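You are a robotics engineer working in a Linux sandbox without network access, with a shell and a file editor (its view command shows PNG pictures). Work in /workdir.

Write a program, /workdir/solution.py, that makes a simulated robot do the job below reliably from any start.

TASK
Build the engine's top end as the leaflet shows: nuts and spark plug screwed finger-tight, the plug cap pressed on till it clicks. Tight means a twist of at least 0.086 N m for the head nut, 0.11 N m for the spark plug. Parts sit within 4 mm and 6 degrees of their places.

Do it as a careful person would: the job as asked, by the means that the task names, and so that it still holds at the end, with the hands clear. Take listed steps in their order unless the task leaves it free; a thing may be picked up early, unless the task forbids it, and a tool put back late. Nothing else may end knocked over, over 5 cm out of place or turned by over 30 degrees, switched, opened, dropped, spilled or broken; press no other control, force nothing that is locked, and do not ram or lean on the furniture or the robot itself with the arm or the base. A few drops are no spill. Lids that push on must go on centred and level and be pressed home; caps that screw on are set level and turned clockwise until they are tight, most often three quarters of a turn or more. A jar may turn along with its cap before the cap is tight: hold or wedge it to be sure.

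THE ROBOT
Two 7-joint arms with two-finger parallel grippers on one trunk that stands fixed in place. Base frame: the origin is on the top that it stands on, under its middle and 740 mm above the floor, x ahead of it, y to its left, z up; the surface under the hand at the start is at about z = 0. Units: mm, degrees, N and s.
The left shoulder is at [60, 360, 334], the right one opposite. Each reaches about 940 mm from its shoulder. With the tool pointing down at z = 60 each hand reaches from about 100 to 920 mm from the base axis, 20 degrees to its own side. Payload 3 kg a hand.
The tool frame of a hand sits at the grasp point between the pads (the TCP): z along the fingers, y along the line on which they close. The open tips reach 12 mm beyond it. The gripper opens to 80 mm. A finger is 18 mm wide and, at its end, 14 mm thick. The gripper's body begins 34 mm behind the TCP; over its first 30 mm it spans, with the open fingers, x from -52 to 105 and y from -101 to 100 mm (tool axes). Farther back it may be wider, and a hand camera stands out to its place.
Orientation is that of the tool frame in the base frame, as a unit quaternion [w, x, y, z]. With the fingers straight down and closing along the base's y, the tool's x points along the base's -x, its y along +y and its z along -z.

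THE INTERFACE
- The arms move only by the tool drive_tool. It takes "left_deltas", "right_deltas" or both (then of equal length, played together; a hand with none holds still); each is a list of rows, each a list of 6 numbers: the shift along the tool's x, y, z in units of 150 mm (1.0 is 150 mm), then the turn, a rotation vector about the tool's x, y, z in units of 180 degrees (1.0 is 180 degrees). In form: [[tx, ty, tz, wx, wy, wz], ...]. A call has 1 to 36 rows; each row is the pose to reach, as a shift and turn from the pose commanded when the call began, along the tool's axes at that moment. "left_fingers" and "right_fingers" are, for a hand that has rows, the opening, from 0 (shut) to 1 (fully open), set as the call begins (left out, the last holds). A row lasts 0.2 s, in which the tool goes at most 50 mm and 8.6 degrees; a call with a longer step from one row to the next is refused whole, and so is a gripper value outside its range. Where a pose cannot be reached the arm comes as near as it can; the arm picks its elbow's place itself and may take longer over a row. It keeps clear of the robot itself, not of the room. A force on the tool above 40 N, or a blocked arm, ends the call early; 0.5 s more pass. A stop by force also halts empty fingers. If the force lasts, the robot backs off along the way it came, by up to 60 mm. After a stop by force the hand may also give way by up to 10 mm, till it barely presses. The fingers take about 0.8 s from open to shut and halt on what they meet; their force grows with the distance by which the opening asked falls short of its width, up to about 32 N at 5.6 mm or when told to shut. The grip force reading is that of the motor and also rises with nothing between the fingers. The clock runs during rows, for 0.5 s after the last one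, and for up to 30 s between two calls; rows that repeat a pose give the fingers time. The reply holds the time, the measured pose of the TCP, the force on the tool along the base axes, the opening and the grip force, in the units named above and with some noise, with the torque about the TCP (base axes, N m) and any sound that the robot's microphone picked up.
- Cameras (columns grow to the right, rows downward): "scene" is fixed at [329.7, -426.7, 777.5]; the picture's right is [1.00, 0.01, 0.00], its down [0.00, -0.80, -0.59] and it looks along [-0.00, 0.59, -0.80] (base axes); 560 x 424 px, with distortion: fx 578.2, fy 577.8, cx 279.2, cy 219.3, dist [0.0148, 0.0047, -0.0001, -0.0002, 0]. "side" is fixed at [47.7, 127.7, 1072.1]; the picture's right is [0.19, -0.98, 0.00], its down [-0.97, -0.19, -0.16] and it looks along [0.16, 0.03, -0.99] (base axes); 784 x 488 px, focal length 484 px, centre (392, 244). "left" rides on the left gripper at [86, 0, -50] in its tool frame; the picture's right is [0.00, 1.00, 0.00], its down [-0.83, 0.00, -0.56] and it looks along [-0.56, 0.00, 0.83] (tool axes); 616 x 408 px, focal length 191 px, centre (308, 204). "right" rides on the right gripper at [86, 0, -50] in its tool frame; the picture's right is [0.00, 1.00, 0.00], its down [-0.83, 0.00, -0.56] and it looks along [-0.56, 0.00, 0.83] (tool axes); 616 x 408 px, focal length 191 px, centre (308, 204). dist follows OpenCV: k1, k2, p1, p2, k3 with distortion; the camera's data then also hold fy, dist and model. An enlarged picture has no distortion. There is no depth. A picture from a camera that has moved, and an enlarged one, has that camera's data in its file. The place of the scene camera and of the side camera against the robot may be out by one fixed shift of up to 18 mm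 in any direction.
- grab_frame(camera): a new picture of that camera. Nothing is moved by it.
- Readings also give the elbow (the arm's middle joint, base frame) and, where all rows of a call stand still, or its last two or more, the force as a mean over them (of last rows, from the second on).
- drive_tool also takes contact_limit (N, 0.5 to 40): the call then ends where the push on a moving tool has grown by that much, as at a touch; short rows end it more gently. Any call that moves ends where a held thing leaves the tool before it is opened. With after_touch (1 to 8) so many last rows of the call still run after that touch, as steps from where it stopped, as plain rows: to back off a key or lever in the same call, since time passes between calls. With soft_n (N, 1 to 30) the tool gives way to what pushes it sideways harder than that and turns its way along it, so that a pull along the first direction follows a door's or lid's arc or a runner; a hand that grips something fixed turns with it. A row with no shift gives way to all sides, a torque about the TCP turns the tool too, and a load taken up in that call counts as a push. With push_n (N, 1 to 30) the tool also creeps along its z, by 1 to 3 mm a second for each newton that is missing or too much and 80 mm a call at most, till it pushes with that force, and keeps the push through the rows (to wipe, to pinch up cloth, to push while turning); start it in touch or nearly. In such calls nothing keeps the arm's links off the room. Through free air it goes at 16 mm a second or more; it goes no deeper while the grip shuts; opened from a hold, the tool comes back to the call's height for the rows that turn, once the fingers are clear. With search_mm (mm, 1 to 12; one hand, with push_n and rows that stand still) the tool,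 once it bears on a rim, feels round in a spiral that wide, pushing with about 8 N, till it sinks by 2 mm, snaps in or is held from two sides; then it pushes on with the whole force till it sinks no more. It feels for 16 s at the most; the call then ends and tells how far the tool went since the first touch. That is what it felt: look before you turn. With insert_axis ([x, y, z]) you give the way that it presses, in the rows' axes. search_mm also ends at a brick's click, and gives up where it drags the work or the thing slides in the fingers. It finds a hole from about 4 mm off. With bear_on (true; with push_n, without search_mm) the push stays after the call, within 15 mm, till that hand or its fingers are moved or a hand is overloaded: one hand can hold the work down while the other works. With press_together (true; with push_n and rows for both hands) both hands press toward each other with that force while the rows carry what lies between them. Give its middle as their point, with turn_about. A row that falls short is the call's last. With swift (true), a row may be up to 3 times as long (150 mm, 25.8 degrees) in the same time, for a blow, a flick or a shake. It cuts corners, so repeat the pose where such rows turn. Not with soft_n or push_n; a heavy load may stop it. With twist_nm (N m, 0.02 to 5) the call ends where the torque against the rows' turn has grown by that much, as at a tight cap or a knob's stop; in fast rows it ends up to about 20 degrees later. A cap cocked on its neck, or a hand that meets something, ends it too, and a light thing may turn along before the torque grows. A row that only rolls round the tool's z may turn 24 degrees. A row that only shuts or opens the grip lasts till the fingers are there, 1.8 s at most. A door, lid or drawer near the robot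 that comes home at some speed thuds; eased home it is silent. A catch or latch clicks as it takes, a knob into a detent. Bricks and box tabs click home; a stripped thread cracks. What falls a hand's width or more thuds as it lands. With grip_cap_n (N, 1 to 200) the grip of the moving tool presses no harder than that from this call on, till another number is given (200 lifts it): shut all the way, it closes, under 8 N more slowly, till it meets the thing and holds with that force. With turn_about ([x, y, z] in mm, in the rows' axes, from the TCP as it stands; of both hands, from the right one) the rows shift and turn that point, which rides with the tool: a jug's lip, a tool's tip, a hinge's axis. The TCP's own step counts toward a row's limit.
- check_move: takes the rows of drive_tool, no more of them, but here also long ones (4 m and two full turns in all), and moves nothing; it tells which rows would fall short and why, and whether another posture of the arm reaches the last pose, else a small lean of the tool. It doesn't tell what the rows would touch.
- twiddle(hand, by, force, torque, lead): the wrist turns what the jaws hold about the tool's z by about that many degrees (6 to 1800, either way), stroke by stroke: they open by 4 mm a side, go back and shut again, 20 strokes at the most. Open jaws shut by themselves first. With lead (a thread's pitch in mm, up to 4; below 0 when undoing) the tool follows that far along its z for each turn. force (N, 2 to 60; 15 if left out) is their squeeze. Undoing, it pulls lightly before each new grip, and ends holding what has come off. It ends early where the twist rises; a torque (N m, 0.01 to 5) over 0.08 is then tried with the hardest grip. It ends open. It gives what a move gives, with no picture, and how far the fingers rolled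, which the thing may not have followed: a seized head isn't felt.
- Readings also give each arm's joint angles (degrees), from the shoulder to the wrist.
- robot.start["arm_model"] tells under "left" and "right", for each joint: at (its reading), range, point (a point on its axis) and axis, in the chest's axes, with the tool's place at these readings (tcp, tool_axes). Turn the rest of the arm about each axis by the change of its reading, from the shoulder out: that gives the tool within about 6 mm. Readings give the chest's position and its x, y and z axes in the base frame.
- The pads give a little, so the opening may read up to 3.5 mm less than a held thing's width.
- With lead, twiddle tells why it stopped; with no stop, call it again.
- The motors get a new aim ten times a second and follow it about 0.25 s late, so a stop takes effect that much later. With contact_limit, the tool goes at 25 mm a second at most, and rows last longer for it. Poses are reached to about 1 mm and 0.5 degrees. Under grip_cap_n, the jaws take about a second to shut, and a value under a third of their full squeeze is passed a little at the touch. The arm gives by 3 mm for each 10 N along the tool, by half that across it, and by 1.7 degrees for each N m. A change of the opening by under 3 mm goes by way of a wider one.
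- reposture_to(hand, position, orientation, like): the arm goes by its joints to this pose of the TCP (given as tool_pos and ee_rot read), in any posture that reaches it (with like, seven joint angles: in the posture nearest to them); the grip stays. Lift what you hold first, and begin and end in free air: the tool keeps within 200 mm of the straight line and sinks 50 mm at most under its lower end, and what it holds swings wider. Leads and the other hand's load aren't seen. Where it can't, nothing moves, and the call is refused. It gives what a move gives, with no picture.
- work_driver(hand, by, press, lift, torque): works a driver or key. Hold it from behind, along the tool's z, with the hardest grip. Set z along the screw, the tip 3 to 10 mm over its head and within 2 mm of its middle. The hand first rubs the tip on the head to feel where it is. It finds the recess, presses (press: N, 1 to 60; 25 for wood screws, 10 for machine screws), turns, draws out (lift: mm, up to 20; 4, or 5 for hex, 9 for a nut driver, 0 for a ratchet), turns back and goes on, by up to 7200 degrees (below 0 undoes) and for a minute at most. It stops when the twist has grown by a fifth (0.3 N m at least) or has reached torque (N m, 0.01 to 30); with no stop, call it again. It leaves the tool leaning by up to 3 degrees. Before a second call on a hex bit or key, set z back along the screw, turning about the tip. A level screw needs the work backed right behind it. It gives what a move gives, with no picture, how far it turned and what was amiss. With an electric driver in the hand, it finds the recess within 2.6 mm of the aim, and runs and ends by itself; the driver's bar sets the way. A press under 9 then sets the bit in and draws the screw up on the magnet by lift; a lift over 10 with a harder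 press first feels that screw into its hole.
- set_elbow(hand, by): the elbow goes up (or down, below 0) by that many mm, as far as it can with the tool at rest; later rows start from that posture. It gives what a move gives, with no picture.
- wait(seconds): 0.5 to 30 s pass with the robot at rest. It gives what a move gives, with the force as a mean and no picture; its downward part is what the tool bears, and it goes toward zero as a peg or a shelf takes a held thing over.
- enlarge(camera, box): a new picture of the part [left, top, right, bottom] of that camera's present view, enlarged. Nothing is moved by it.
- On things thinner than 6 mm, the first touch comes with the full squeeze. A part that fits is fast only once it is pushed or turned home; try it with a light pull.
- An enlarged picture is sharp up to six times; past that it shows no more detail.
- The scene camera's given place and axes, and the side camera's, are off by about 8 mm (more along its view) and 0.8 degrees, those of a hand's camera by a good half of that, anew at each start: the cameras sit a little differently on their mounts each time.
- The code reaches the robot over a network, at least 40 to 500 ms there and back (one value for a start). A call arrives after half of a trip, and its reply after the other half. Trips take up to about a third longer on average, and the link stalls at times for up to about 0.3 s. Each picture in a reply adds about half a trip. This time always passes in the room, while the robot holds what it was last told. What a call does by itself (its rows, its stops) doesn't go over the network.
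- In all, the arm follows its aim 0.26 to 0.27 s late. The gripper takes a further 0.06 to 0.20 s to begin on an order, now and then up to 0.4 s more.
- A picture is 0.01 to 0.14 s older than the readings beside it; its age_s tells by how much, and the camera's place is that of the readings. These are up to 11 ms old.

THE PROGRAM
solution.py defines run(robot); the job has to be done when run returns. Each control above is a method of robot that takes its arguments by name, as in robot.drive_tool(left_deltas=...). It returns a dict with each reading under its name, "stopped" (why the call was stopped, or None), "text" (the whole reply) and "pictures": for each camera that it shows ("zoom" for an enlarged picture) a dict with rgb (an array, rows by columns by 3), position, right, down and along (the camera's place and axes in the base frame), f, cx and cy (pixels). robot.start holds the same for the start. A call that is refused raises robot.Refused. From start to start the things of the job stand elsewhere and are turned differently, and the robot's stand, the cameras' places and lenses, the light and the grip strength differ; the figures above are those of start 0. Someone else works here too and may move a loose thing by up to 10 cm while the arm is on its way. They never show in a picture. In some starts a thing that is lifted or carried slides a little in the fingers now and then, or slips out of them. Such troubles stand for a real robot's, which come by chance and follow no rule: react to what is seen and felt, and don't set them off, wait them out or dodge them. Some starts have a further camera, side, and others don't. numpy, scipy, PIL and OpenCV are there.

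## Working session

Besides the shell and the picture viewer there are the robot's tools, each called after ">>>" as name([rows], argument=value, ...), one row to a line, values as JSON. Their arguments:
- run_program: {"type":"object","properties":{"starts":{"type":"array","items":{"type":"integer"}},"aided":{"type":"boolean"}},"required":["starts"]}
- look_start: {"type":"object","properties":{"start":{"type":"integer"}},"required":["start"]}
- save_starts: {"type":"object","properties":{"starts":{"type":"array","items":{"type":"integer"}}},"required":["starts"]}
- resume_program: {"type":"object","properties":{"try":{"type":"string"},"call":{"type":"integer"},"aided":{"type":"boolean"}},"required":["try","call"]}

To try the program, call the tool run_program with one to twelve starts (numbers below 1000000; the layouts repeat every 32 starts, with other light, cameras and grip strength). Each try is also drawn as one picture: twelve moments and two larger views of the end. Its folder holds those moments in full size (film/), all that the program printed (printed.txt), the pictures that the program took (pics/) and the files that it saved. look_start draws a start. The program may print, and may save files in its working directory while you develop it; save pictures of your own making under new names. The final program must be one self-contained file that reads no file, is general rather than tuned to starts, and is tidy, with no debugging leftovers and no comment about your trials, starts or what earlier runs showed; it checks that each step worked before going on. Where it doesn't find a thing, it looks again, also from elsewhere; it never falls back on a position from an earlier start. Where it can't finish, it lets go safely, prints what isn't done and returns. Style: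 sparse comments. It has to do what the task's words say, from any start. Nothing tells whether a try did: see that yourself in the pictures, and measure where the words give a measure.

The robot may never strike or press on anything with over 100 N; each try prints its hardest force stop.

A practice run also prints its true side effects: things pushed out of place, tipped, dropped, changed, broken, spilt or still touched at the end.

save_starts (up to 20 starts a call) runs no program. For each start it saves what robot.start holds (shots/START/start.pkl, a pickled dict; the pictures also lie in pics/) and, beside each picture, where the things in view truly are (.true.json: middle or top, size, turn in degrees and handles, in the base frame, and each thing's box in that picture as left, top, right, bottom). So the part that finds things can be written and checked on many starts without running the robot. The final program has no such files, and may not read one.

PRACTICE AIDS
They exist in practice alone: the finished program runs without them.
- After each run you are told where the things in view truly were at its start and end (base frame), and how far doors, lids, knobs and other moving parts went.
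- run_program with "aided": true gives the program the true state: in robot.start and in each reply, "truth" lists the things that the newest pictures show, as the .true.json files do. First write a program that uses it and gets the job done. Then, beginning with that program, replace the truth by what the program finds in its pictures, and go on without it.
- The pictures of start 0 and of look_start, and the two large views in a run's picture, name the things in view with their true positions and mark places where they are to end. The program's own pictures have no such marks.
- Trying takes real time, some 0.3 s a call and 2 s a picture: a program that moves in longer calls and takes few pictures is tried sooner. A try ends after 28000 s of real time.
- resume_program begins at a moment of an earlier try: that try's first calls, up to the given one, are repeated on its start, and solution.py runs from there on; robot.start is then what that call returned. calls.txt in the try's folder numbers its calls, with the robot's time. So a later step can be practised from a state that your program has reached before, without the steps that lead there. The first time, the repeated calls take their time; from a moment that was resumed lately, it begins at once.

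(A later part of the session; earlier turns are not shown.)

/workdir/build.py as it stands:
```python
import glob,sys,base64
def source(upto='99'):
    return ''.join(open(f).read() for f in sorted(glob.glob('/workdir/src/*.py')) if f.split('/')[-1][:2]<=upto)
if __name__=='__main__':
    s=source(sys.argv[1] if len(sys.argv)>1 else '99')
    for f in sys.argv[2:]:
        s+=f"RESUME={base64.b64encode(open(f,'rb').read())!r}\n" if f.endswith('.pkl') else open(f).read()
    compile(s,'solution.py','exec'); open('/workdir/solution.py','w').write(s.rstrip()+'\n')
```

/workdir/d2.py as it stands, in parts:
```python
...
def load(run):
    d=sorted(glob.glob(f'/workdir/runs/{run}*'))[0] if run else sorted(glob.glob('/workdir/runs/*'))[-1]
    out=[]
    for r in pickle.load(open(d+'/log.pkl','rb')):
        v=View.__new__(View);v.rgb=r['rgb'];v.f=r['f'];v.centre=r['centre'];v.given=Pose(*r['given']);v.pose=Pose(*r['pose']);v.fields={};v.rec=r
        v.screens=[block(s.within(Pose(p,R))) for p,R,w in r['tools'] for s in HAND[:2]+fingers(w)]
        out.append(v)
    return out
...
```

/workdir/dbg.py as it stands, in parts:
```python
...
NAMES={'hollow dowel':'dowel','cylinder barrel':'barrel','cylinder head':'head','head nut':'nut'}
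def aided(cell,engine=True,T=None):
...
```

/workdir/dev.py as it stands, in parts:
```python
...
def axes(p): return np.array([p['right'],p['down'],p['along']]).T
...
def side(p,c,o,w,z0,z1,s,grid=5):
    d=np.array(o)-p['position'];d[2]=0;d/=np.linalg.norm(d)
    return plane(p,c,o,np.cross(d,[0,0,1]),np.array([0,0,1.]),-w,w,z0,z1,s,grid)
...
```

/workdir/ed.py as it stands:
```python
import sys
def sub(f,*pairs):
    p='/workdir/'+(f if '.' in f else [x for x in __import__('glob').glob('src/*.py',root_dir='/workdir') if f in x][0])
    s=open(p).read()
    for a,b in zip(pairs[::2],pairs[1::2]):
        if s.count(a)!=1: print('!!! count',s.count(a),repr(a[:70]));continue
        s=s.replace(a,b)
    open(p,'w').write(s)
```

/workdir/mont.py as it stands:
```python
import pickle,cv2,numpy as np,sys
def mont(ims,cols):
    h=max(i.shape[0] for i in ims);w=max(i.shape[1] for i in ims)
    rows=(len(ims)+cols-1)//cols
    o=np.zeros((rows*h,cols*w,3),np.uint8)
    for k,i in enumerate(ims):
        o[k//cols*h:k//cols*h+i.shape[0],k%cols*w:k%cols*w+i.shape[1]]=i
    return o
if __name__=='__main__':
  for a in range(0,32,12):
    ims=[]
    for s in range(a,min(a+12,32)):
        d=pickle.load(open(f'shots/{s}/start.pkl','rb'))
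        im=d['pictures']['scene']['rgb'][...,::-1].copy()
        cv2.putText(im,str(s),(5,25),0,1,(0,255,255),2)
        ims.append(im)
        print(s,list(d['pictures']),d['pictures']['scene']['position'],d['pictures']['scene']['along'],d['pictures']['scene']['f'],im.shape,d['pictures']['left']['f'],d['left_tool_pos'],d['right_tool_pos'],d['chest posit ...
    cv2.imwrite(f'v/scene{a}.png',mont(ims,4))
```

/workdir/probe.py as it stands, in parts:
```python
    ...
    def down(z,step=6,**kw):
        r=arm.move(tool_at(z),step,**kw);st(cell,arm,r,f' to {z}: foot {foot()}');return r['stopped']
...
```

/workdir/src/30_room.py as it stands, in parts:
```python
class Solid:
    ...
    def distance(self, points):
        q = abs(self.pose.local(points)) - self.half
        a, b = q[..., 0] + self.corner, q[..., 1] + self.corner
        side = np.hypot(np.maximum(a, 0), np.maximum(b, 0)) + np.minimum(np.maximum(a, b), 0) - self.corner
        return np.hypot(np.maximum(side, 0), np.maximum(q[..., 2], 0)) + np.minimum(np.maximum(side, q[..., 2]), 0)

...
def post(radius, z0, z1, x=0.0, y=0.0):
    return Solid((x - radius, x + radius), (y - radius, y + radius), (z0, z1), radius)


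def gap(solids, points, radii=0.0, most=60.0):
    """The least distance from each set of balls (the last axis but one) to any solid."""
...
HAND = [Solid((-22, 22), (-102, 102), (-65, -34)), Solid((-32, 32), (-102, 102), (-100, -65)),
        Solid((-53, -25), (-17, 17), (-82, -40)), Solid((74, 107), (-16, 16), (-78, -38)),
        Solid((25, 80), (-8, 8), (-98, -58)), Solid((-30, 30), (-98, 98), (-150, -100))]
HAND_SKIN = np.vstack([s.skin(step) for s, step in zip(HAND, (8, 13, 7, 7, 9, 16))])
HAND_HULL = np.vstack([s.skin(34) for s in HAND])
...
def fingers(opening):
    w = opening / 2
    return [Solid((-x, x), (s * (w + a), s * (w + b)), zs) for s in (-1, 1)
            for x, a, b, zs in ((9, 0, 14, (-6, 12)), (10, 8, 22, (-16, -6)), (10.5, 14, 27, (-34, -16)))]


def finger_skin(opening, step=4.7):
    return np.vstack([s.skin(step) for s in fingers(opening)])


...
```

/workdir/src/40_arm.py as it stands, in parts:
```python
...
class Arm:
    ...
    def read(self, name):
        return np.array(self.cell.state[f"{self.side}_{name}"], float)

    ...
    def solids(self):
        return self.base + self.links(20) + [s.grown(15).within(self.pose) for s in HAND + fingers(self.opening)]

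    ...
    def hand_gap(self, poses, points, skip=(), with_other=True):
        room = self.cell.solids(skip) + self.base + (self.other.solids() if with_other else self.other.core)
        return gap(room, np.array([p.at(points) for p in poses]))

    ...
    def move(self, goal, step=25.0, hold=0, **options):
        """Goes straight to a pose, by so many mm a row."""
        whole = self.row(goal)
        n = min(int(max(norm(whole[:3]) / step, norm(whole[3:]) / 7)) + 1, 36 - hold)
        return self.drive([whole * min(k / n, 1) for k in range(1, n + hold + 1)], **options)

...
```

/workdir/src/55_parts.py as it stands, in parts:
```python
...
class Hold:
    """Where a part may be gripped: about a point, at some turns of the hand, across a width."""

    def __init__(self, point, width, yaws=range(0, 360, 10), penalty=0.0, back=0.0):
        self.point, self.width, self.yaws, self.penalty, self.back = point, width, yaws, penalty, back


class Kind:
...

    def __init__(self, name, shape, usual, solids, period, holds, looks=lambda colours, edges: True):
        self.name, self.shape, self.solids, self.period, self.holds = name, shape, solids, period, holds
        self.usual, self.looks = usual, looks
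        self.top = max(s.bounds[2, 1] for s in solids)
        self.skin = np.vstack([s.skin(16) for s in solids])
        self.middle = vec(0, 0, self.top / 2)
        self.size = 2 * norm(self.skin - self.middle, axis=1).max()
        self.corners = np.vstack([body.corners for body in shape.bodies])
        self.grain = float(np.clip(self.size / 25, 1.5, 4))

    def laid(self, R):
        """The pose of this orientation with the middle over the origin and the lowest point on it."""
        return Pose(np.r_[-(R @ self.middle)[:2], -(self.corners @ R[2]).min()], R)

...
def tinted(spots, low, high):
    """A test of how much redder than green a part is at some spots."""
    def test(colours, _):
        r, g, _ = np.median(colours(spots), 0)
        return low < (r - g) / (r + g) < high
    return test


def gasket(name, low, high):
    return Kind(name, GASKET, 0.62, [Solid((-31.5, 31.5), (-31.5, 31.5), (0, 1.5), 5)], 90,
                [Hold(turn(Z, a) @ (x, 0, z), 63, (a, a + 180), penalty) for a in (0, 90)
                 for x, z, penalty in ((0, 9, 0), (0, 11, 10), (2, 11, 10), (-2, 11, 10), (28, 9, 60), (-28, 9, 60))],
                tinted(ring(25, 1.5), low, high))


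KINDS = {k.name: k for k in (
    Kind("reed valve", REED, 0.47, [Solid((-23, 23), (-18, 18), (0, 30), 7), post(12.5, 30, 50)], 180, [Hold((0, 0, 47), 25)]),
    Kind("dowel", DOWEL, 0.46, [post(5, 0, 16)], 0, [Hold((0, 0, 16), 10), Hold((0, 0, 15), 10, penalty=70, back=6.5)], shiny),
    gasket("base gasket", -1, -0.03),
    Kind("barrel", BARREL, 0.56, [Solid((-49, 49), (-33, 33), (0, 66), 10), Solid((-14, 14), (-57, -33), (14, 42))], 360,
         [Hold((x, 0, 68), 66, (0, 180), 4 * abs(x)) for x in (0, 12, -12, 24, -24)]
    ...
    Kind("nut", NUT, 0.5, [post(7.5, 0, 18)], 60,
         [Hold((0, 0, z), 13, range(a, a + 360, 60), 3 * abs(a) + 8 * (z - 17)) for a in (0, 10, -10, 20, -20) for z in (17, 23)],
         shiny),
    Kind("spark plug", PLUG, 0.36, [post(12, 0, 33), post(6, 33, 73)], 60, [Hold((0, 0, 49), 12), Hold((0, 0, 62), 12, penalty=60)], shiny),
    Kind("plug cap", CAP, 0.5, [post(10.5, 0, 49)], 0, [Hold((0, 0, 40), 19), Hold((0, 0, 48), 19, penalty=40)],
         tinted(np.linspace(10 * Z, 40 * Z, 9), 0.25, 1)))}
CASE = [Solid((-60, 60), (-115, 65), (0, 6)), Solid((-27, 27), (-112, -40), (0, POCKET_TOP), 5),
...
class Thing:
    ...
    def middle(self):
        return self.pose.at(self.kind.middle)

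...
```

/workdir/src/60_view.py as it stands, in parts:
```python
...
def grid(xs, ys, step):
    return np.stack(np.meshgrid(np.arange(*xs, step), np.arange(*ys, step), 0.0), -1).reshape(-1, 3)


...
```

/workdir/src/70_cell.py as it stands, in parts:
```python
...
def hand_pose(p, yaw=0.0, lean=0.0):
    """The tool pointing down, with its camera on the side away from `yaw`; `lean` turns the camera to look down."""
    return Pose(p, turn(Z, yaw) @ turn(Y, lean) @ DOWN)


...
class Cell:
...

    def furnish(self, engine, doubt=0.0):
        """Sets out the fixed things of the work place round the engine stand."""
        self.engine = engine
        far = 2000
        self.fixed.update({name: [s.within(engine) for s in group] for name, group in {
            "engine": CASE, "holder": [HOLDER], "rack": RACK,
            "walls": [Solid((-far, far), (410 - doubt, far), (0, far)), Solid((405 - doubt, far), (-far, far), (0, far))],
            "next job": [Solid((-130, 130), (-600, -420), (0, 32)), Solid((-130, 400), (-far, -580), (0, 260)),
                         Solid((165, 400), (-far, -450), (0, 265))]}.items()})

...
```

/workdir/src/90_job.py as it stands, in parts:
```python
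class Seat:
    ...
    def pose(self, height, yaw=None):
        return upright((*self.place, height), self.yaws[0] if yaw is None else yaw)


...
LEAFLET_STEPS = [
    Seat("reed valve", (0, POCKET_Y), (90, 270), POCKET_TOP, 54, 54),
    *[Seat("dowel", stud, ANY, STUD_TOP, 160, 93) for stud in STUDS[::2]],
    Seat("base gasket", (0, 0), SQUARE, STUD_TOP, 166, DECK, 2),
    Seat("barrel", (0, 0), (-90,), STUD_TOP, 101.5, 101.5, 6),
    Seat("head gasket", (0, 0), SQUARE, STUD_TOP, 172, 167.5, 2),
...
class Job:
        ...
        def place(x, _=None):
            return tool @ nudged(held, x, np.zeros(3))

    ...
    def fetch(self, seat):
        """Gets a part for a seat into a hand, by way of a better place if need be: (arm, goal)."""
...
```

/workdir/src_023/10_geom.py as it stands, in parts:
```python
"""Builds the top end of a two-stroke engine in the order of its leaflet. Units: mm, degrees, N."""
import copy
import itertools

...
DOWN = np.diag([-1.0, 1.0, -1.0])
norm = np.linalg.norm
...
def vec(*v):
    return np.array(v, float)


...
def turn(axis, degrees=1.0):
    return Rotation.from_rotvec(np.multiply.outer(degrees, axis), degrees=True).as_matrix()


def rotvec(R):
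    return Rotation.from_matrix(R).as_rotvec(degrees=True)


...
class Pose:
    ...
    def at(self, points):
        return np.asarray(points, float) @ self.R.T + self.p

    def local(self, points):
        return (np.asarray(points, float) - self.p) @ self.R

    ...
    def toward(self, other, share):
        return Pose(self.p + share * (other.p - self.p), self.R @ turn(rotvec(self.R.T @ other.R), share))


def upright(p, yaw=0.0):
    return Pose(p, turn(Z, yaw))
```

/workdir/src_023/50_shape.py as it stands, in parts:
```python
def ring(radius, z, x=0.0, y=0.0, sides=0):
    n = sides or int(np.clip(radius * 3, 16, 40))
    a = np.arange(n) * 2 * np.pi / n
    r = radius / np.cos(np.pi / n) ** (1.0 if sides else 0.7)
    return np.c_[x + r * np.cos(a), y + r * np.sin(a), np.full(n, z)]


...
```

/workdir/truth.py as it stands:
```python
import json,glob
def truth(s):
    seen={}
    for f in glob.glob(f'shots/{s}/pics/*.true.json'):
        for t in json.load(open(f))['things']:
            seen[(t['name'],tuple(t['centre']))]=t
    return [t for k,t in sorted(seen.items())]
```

```bash
cd /workdir; cp -r src src_024
cat > src/80_grip.py <<'EOF'
HOVER = 70.0
ANY, SQUARE = range(0, 360, 30), range(0, 360, 90)


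class Grip:
    """A way to hold a thing: the tool's pose in the thing's frame, and the width between the fingers."""

    def __init__(self, pose, width, opening):
        self.pose, self.width, self.opening = pose, width, opening


class Planner:
    """Chooses the arm and the grip with which a thing is taken and put elsewhere."""

    def __init__(self, cell):
        self.cell = cell
        self.barred = []

    def allowed(self, arm, tool):
        return not any(arm is other and norm(tool.p - pose.p) < 25 and norm(rotvec(tool.R.T @ pose.R)) < 25 for other, pose in self.barred)

    def round_about(self, thing):
        room = self.cell.solids((thing, "bench")) + [s for arm in self.cell.arms for s in arm.base]
        return [s for s in room if s.distance(thing.middle) < 350]

    @staticmethod
    def hand_room(room, way, opening):
        return min(gap(room, np.array([p.at(finger_skin(opening)) for p in way]), most=20).min() + 1,
                   gap(room, np.array([p.at(HAND_SKIN) for p in way]), most=20).min())

    def grips(self, thing, lean, scant):
        """The grips of this lean, either way, that leave the hand room, each with a penalty, best first."""
        kind, found = thing.kind, []
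        room = self.round_about(thing)
        lowest = min(1.5, thing.pose.at(kind.corners)[:, 2].max() - 3)
        for hold in kind.scant_holds if scant else kind.holds:
            for yaw, signed in itertools.product(hold.yaws, {lean, -lean}):
                tool = thing.pose @ hand_pose(hold.point, yaw, signed) @ Pose(hold.offset)
                slant = (tool @ Pose(R=DOWN)).tilt
                if slant > 82 or abs(tool.R[2, 1]) > 0.1 + 0.4 * (lean == 0):
                    continue
                for opening in (min(80, hold.width + 14), hold.width + 7):
                    tool += Z * max(0, max(lowest, 0) - tool.at(finger_skin(opening))[:, 2].min())
                    hull = tool.at(HAND_HULL)
                    if hull[:, 2].min() < 4 or gap(room, hull, most=5) < 2 or gap(HAND, tool.local(thing.pose.at(kind.skin))) < 1:
                        break
                    clear = self.hand_room(room, [tool + Z * h for h in (0, 15, 40, HOVER)], opening)
                    if clear > 2:
                        penalty = hold.penalty + 1.5 * lean + slant + 300 / clear - 15 + 30 * (opening < hold.width + 10)
                        found.append((penalty, Grip(thing.pose.inv @ tool, hold.width, opening)))
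                        break
        return sorted(found, key=lambda f: f[0])

    def placing(self, arm, thing, grip, goals, memo):
        """The best of some goals, each a penalty and a thing's poses from first to last, for a grip: (cost, goal) or None."""
        best = None
        shell = np.vstack([HAND_SKIN, finger_skin(min(80, grip.width + 8))])
        for penalty, goal in goals:
            if best and penalty + 60 > best[0]:
                break
            tools = [p @ grip.pose for p in goal]
            key = (arm.side, *(tools[-1].p / 3).round(), *(tools[-1].R * 8).round().ravel())
            if key not in memo:
                way = [tools[0].toward(tools[-1], k) for k in (0, 0.5, 0.8, 1)]
                clear = arm.hand_gap(way, shell, (thing, "bench"), False).min()
                free = clear > 0.5 and tools[-1].at(HAND_HULL)[:, 2].min() > 4 and tools[-1].at(shell)[:, 2].min() > -1
                plan = free and self.cell.plan(arm, tools, grip.pose.local(thing.kind.skin))
                memo[key] = plan and plan[0] + 4 * max(0, 10 - clear)
            if memo[key] and (best is None or memo[key] + penalty < best[0]):
                best = memo[key] + penalty, goal
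        return best

    def choose(self, thing, goals, most_lean=180, arms=None, scant=False):
        """The best (arm, grip, goal) for taking a thing to one of some goals, or None."""
        options, memo = [], {}
        for lean in range(0, most_lean + 1, 10):
            for penalty, grip in self.grips(thing, lean, scant):
                if options and (penalty > min(o[1] for o in options) + 25 or len(options) > 15):
                    break
                tool = thing.pose @ grip.pose
                for arm in arms or self.cell.ready:
                    taking = self.allowed(arm, tool) and self.cell.plan(arm, [tool + Z * HOVER, tool])
                    placing = taking and self.placing(arm, thing, grip, goals, memo)
                    if placing:
                        options.append((penalty + taking[0] + placing[0], penalty, arm, grip, placing[1]))
            if options and min(o[1] for o in options) < 3.5 * lean + 50:
                break
        return min(options, key=lambda o: o[0])[2:] if options else None

    def clearings(self, thing, rest=Pose()):
        """Goals that set a thing down on the emptiest places of the bench."""
        cell = self.cell
        spots = cell.engine.at(grid((-240, 160), (-380, 330), 20))
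        room = cell.solids(("bench", thing)) + [s for arm in cell.arms for s in arm.base]
        tall = [s for s in room if s.distance(s.pose.p * vec(1, 1, 0) + 65 * Z) < 25 or s.pose.p[2] > 65]
        if thing.kind.top > 40:
            tall += [post(5, 0, 70, *other.middle[:2]) for other in cell.things if other is not thing]
        clear = gap(room, spots[:, None] + 10 * Z, most=150) - thing.kind.size / 2
        far = norm(spots - thing.middle, axis=1)
        cost = 3 * np.maximum(45 - clear, 0) + 150 - gap(tall, spots[:, None] + 50 * Z, most=150) + 0.05 * far
        cost[(clear < 15) | (far < 40)] = np.inf
        goals = []
        while len(goals) < 60 and np.isfinite(cost.min()):
            spot, penalty = spots[cost.argmin()], cost.min()
            goals += [(penalty, [upright(spot + Z * h, yaw) @ rest for h in (40, 0)]) for yaw in ANY]
            cost[norm(spots - spot, axis=1) < 110] = np.inf
        return goals

    def removal(self, thing, scant=False):
        """How to stand a thing on a free place, or to lay it there if it is upside down."""
        rest = thing.kind.laid(turn(Y, 90)) if thing.pose.tilt > 135 else Pose()
        return self.choose(thing, self.clearings(thing, rest), scant=scant)

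    def blockers(self, thing):
        """The loose things that keep the hands from a thing."""
        cell = self.cell
        others = sorted((t for t in cell.things if t is not thing), key=lambda t: norm(t.middle - thing.middle))
        near = [t for t in others if norm(t.middle - thing.middle) < 250]
        stay = [(0, [thing.pose + Z * HOVER] * 2)]

        def free_without(gone):
            with cell.supposing([t for t in cell.things if t not in gone]):
                return self.choose(thing, stay) or self.choose(thing, stay, scant=True)

        if not free_without(near):
            return []
        for other in near[::-1]:
            if free_without([t for t in near if t is not other]):
                near.remove(other)
        return near

    def dragging(self, thing):
        """How to draw a thing, with the fingertips on top of it, to where it can be gripped: (arm, tool, shift) or None."""
        cell, room = self.cell, self.round_about(thing)
        skin = thing.pose.at(thing.kind.skin)
        top = np.r_[thing.middle[:2], skin[:, 2].max() + 12]
        for length, bearing in itertools.product((35, 60, 85, 110), ANY):
            shift = turn(Z, bearing) @ X * length
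            if gap(room, skin + Z + np.linspace(0.15, 1, 7)[:, None, None] * shift).min() < min(5, gap(room, skin + Z)):
                continue
            with cell.supposing([t for t in cell.things if t is not thing]):
                later = Thing(thing.kind, thing.pose + 0.8 * shift)
                if not self.choose(later, [(0, [later.pose + Z * HOVER] * 2)], 20):
                    continue
            for lean, yaw, arm in itertools.product((0, 15, -15, 30, -30), range(0, 360, 15), cell.ready):
                tool = hand_pose(top, yaw, lean)
                way = [tool + Z * HOVER, tool, tool + shift / 2, tool + shift, tool + shift + Z * HOVER]
                if self.allowed(arm, tool) and self.hand_room(room, way, 0) > 6 and cell.plan(arm, way):
                    return arm, tool, shift
        return None


EOF
python3 - <<'EOF'
from ed import sub
sub('10_','import copy\n','import contextlib\nimport copy\n')
sub('70_','''    def furnish(self''','''    @contextlib.contextmanager
    def supposing(self, things, solids=()):
        """Lets plans be tried as if just these loose things, and some more solids, were there."""
        real = self.things, self.fixed
        self.things, self.fixed = things, dict(self.fixed, supposed=list(solids))
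        try:
            yield
        finally:
            self.things, self.fixed = real

    def furnish(self''')
sub('55_','''    """Where a part may be gripped: about a point, at some turns of the hand, across a width."""

    def __init__(self, point, width, yaws=range(0, 360, 10), penalty=0.0, back=0.0):
        self.point, self.width, self.yaws, self.penalty, self.back = point, width, yaws, penalty, back
''','''    """Where a part may be gripped: about a point, at some turns of the hand, with the tool offset along its own axes."""

    def __init__(self, point, width, yaws=range(0, 360, 10), penalty=0.0, offset=(0, 0, 0)):
        self.point, self.width, self.yaws, self.penalty, self.offset = point, width, yaws, penalty, offset


def fingertips(heights, width, yaws=range(0, 360, 10)):
    """Holds by the very ends of the fingers, for a part in a tight place."""
    return [Hold((0, 0, z), width, yaws, 6 * abs(x) + 3 * abs(z - heights[0]), (x, 0, -8)) for z in heights for x in (0, 5, -5)]
''',
'''    def __init__(self, name, shape, usual, solids, period, holds, looks=lambda colours, edges: True):
        self.name, self.shape, self.solids, self.period, self.holds = name, shape, solids, period, holds
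        self.usual, self.looks = usual, looks
''','''    def __init__(self, name, shape, usual, solids, period, holds, scant_holds=(), looks=lambda colours, edges: True):
        self.name, self.shape, self.solids, self.period = name, shape, solids, period
        self.usual, self.looks, self.holds, self.scant_holds = usual, looks, holds, scant_holds
''',
'''                tinted(ring(25, 1.5), low, high))''','''                looks=tinted(ring(25, 1.5), low, high))''',
'''180, [Hold((0, 0, 47), 25)]),''','''180, [Hold((0, 0, 47), 25)],
         fingertips((45, 38), 25)),''',
'''0, [Hold((0, 0, 16), 10), Hold((0, 0, 15), 10, penalty=70, back=6.5)], shiny),''','''0, [Hold((0, 0, 16), 10), Hold((0, 0, 15), 10, penalty=70, offset=(0, 0, -6.5))],
         fingertips((13, 9), 10), shiny),''',
'''for z in (17, 23)],
         shiny),''','''for z in (17, 23)],
         fingertips((15, 10), 14), shiny),''',
'''penalty=60)], shiny),''','''penalty=60)],
         fingertips((57, 40), 12) + fingertips((68,), 7), shiny),''',
'''penalty=40)],
         tinted(''','''penalty=40)],
         fingertips((40, 20), 19), tinted(''')
EOF
cat > t.py <<'EOF'
import os
os.environ['OMP_NUM_THREADS']='1'
from d2 import *
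exec(open('dbg.py').read())
from truth import truth
class Rb:
    def __init__(s,n):
        s.start=pickle.load(open(f'shots/{n}/start.pkl','rb'));s.start['truth']=truth(n)
def setup(n):
    job=Job(Rb(n));cell=job.cell;aided(cell)
    for t in truth(n):
        if t['tilt']:
            k=KINDS[NAMES.get(t['name'],t['name'])];P=k.laid(turn(Z,t['yaw'])@turn(Y,t['tilt']))
            cell.things.append(Thing(k,P+np.r_[t['centre'][:2],t['foot_top_z'][0]]))
    for a in cell.arms: a.engine=cell.engine
    return job,cell
def play(n,move=None):
    job,cell=setup(n);H=job.hands;out=[];t00=time.time()
    rel=lambda p:'(%d,%d)'%tuple(cell.engine.local(p)[:2])
    def take(arm,thing,grip):
        s=(thing.pose@grip.pose@Pose(R=DOWN)).tilt
        out.append(f"{thing.kind.name[:6]}:{arm.side[0]}"+(f"{s:.0f}" if s>1 else ''));cell.things.remove(thing);arm.thing=thing;return True
    def set_down(arm,goal):
        t=arm.thing;out[-1]='['+out[-1]+rel(t.pose.p)+'>'+rel(goal[-1].p)+']';t.pose=goal[-1];cell.things.append(t);arm.thing=None
    def drag(arm,thing,tool,shift):
        out.append(f'[DRAG {thing.kind.name}{rel(thing.pose.p)}{shift[:2].round()}]');thing.pose=thing.pose+shift
    H.take,H.set_down,H.drag=take,set_down,drag
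    job.finder.search=lambda *a:None
    for seat in LEAFLET_STEPS:
        name=seat.kind.name
        job.think_ahead(seat)
        if move: move(cell,seat)
        try: arm,goal=job.fetch(seat);arm.thing=None
        except Failed as e:
            ts=[t for t in cell.things if t.kind is seat.kind];out.append(f"**{name}@{ts and rel(ts[0].pose.p)}**")
            if ts: cell.things.remove(ts[0])
        t=Thing(seat.kind,cell.engine@seat.pose(seat.rest));job.built.append(t)
        cell.fixed[name]=cell.fixed.get(name,[])+t.solids()
    print(n,*out,f'{time.time()-t00:.0f}s',flush=True)
if __name__=='__main__':
  for n in map(int,sys.argv[1:]): play(n)
EOF
cat d2.py | head -40
```

```text
import pickle,time,glob,sys
from build import source
from mont import mont
from dev import hcat,vcat
def log(*a): pass
def note(*a): pass
exec(source('99'))
def overlay(view,items,crop=None,size=400,flip=False):
    im=view.rgb[...,::-1].copy(); im=(255*(im/255.)**.8).astype('u1')
    x0=y0=0;s=1
    P=[view.project(pose.at(view.edges(sh,pose)[0])) for sh,pose in items]
    if crop and sum(map(len,P)):
        a=np.vstack(P);c=(a.min(0)+a.max(0))/2;h=np.ptp(a,axis=0).max()*crop/2+4
        x0,y0=c-h;s=size/(2*h)
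        im=cv2.warpAffine(im,np.array([[s,0,-x0*s],[0,s,-y0*s]]),(size,size),flags=cv2.INTER_CUBIC)
    elif crop: im=cv2.resize(im,(size,size))
    for k,a in enumerate(P):
        for u in (a-(x0,y0))*s: cv2.circle(im,(int(u[0]*16),int(u[1]*16)),10,[(0,255,0),(255,0,255),(0,200,255)][k%3],-1,cv2.LINE_AA,4)
    return im[::-1,::-1].copy() if flip else im
def label(im,t):
    cv2.putText(im,t,(3,14),0,.45,(0,0,0),3);cv2.putText(im,t,(3,14),0,.45,(0,255,255),1);return im
np.set_printoptions(precision=2,suppress=True,linewidth=170)
def tune(make,params,score,steps=(.8,.4,.2,.1)):
    p=dict(params);best=score(make(**p))
    for s in steps:
        for k in p:
            for d in (1,-1):
                for _ in range(6):
                    q=dict(p);q[k]=round(q[k]+d*s,2);v=score(make(**q))
                    if v<=best:break
                    p,best=q,v
    return p,best
def load(run):
    d=sorted(glob.glob(f'/workdir/runs/{run}*'))[0] if run else sorted(glob.glob('/workdir/runs/*'))[-1]
    out=[]
    for r in pickle.load(open(d+'/log.pkl','rb')):
        v=View.__new__(View);v.rgb=r['rgb'];v.f=r['f'];v.centre=r['centre'];v.given=Pose(*r['given']);v.pose=Pose(*r['pose']);v.fields={};v.rec=r
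        v.screens=[block(s.within(Pose(p,R))) for p,R,w in r['tools'] for s in HAND[:2]+fingers(w)]
        out.append(v)
    return out
```

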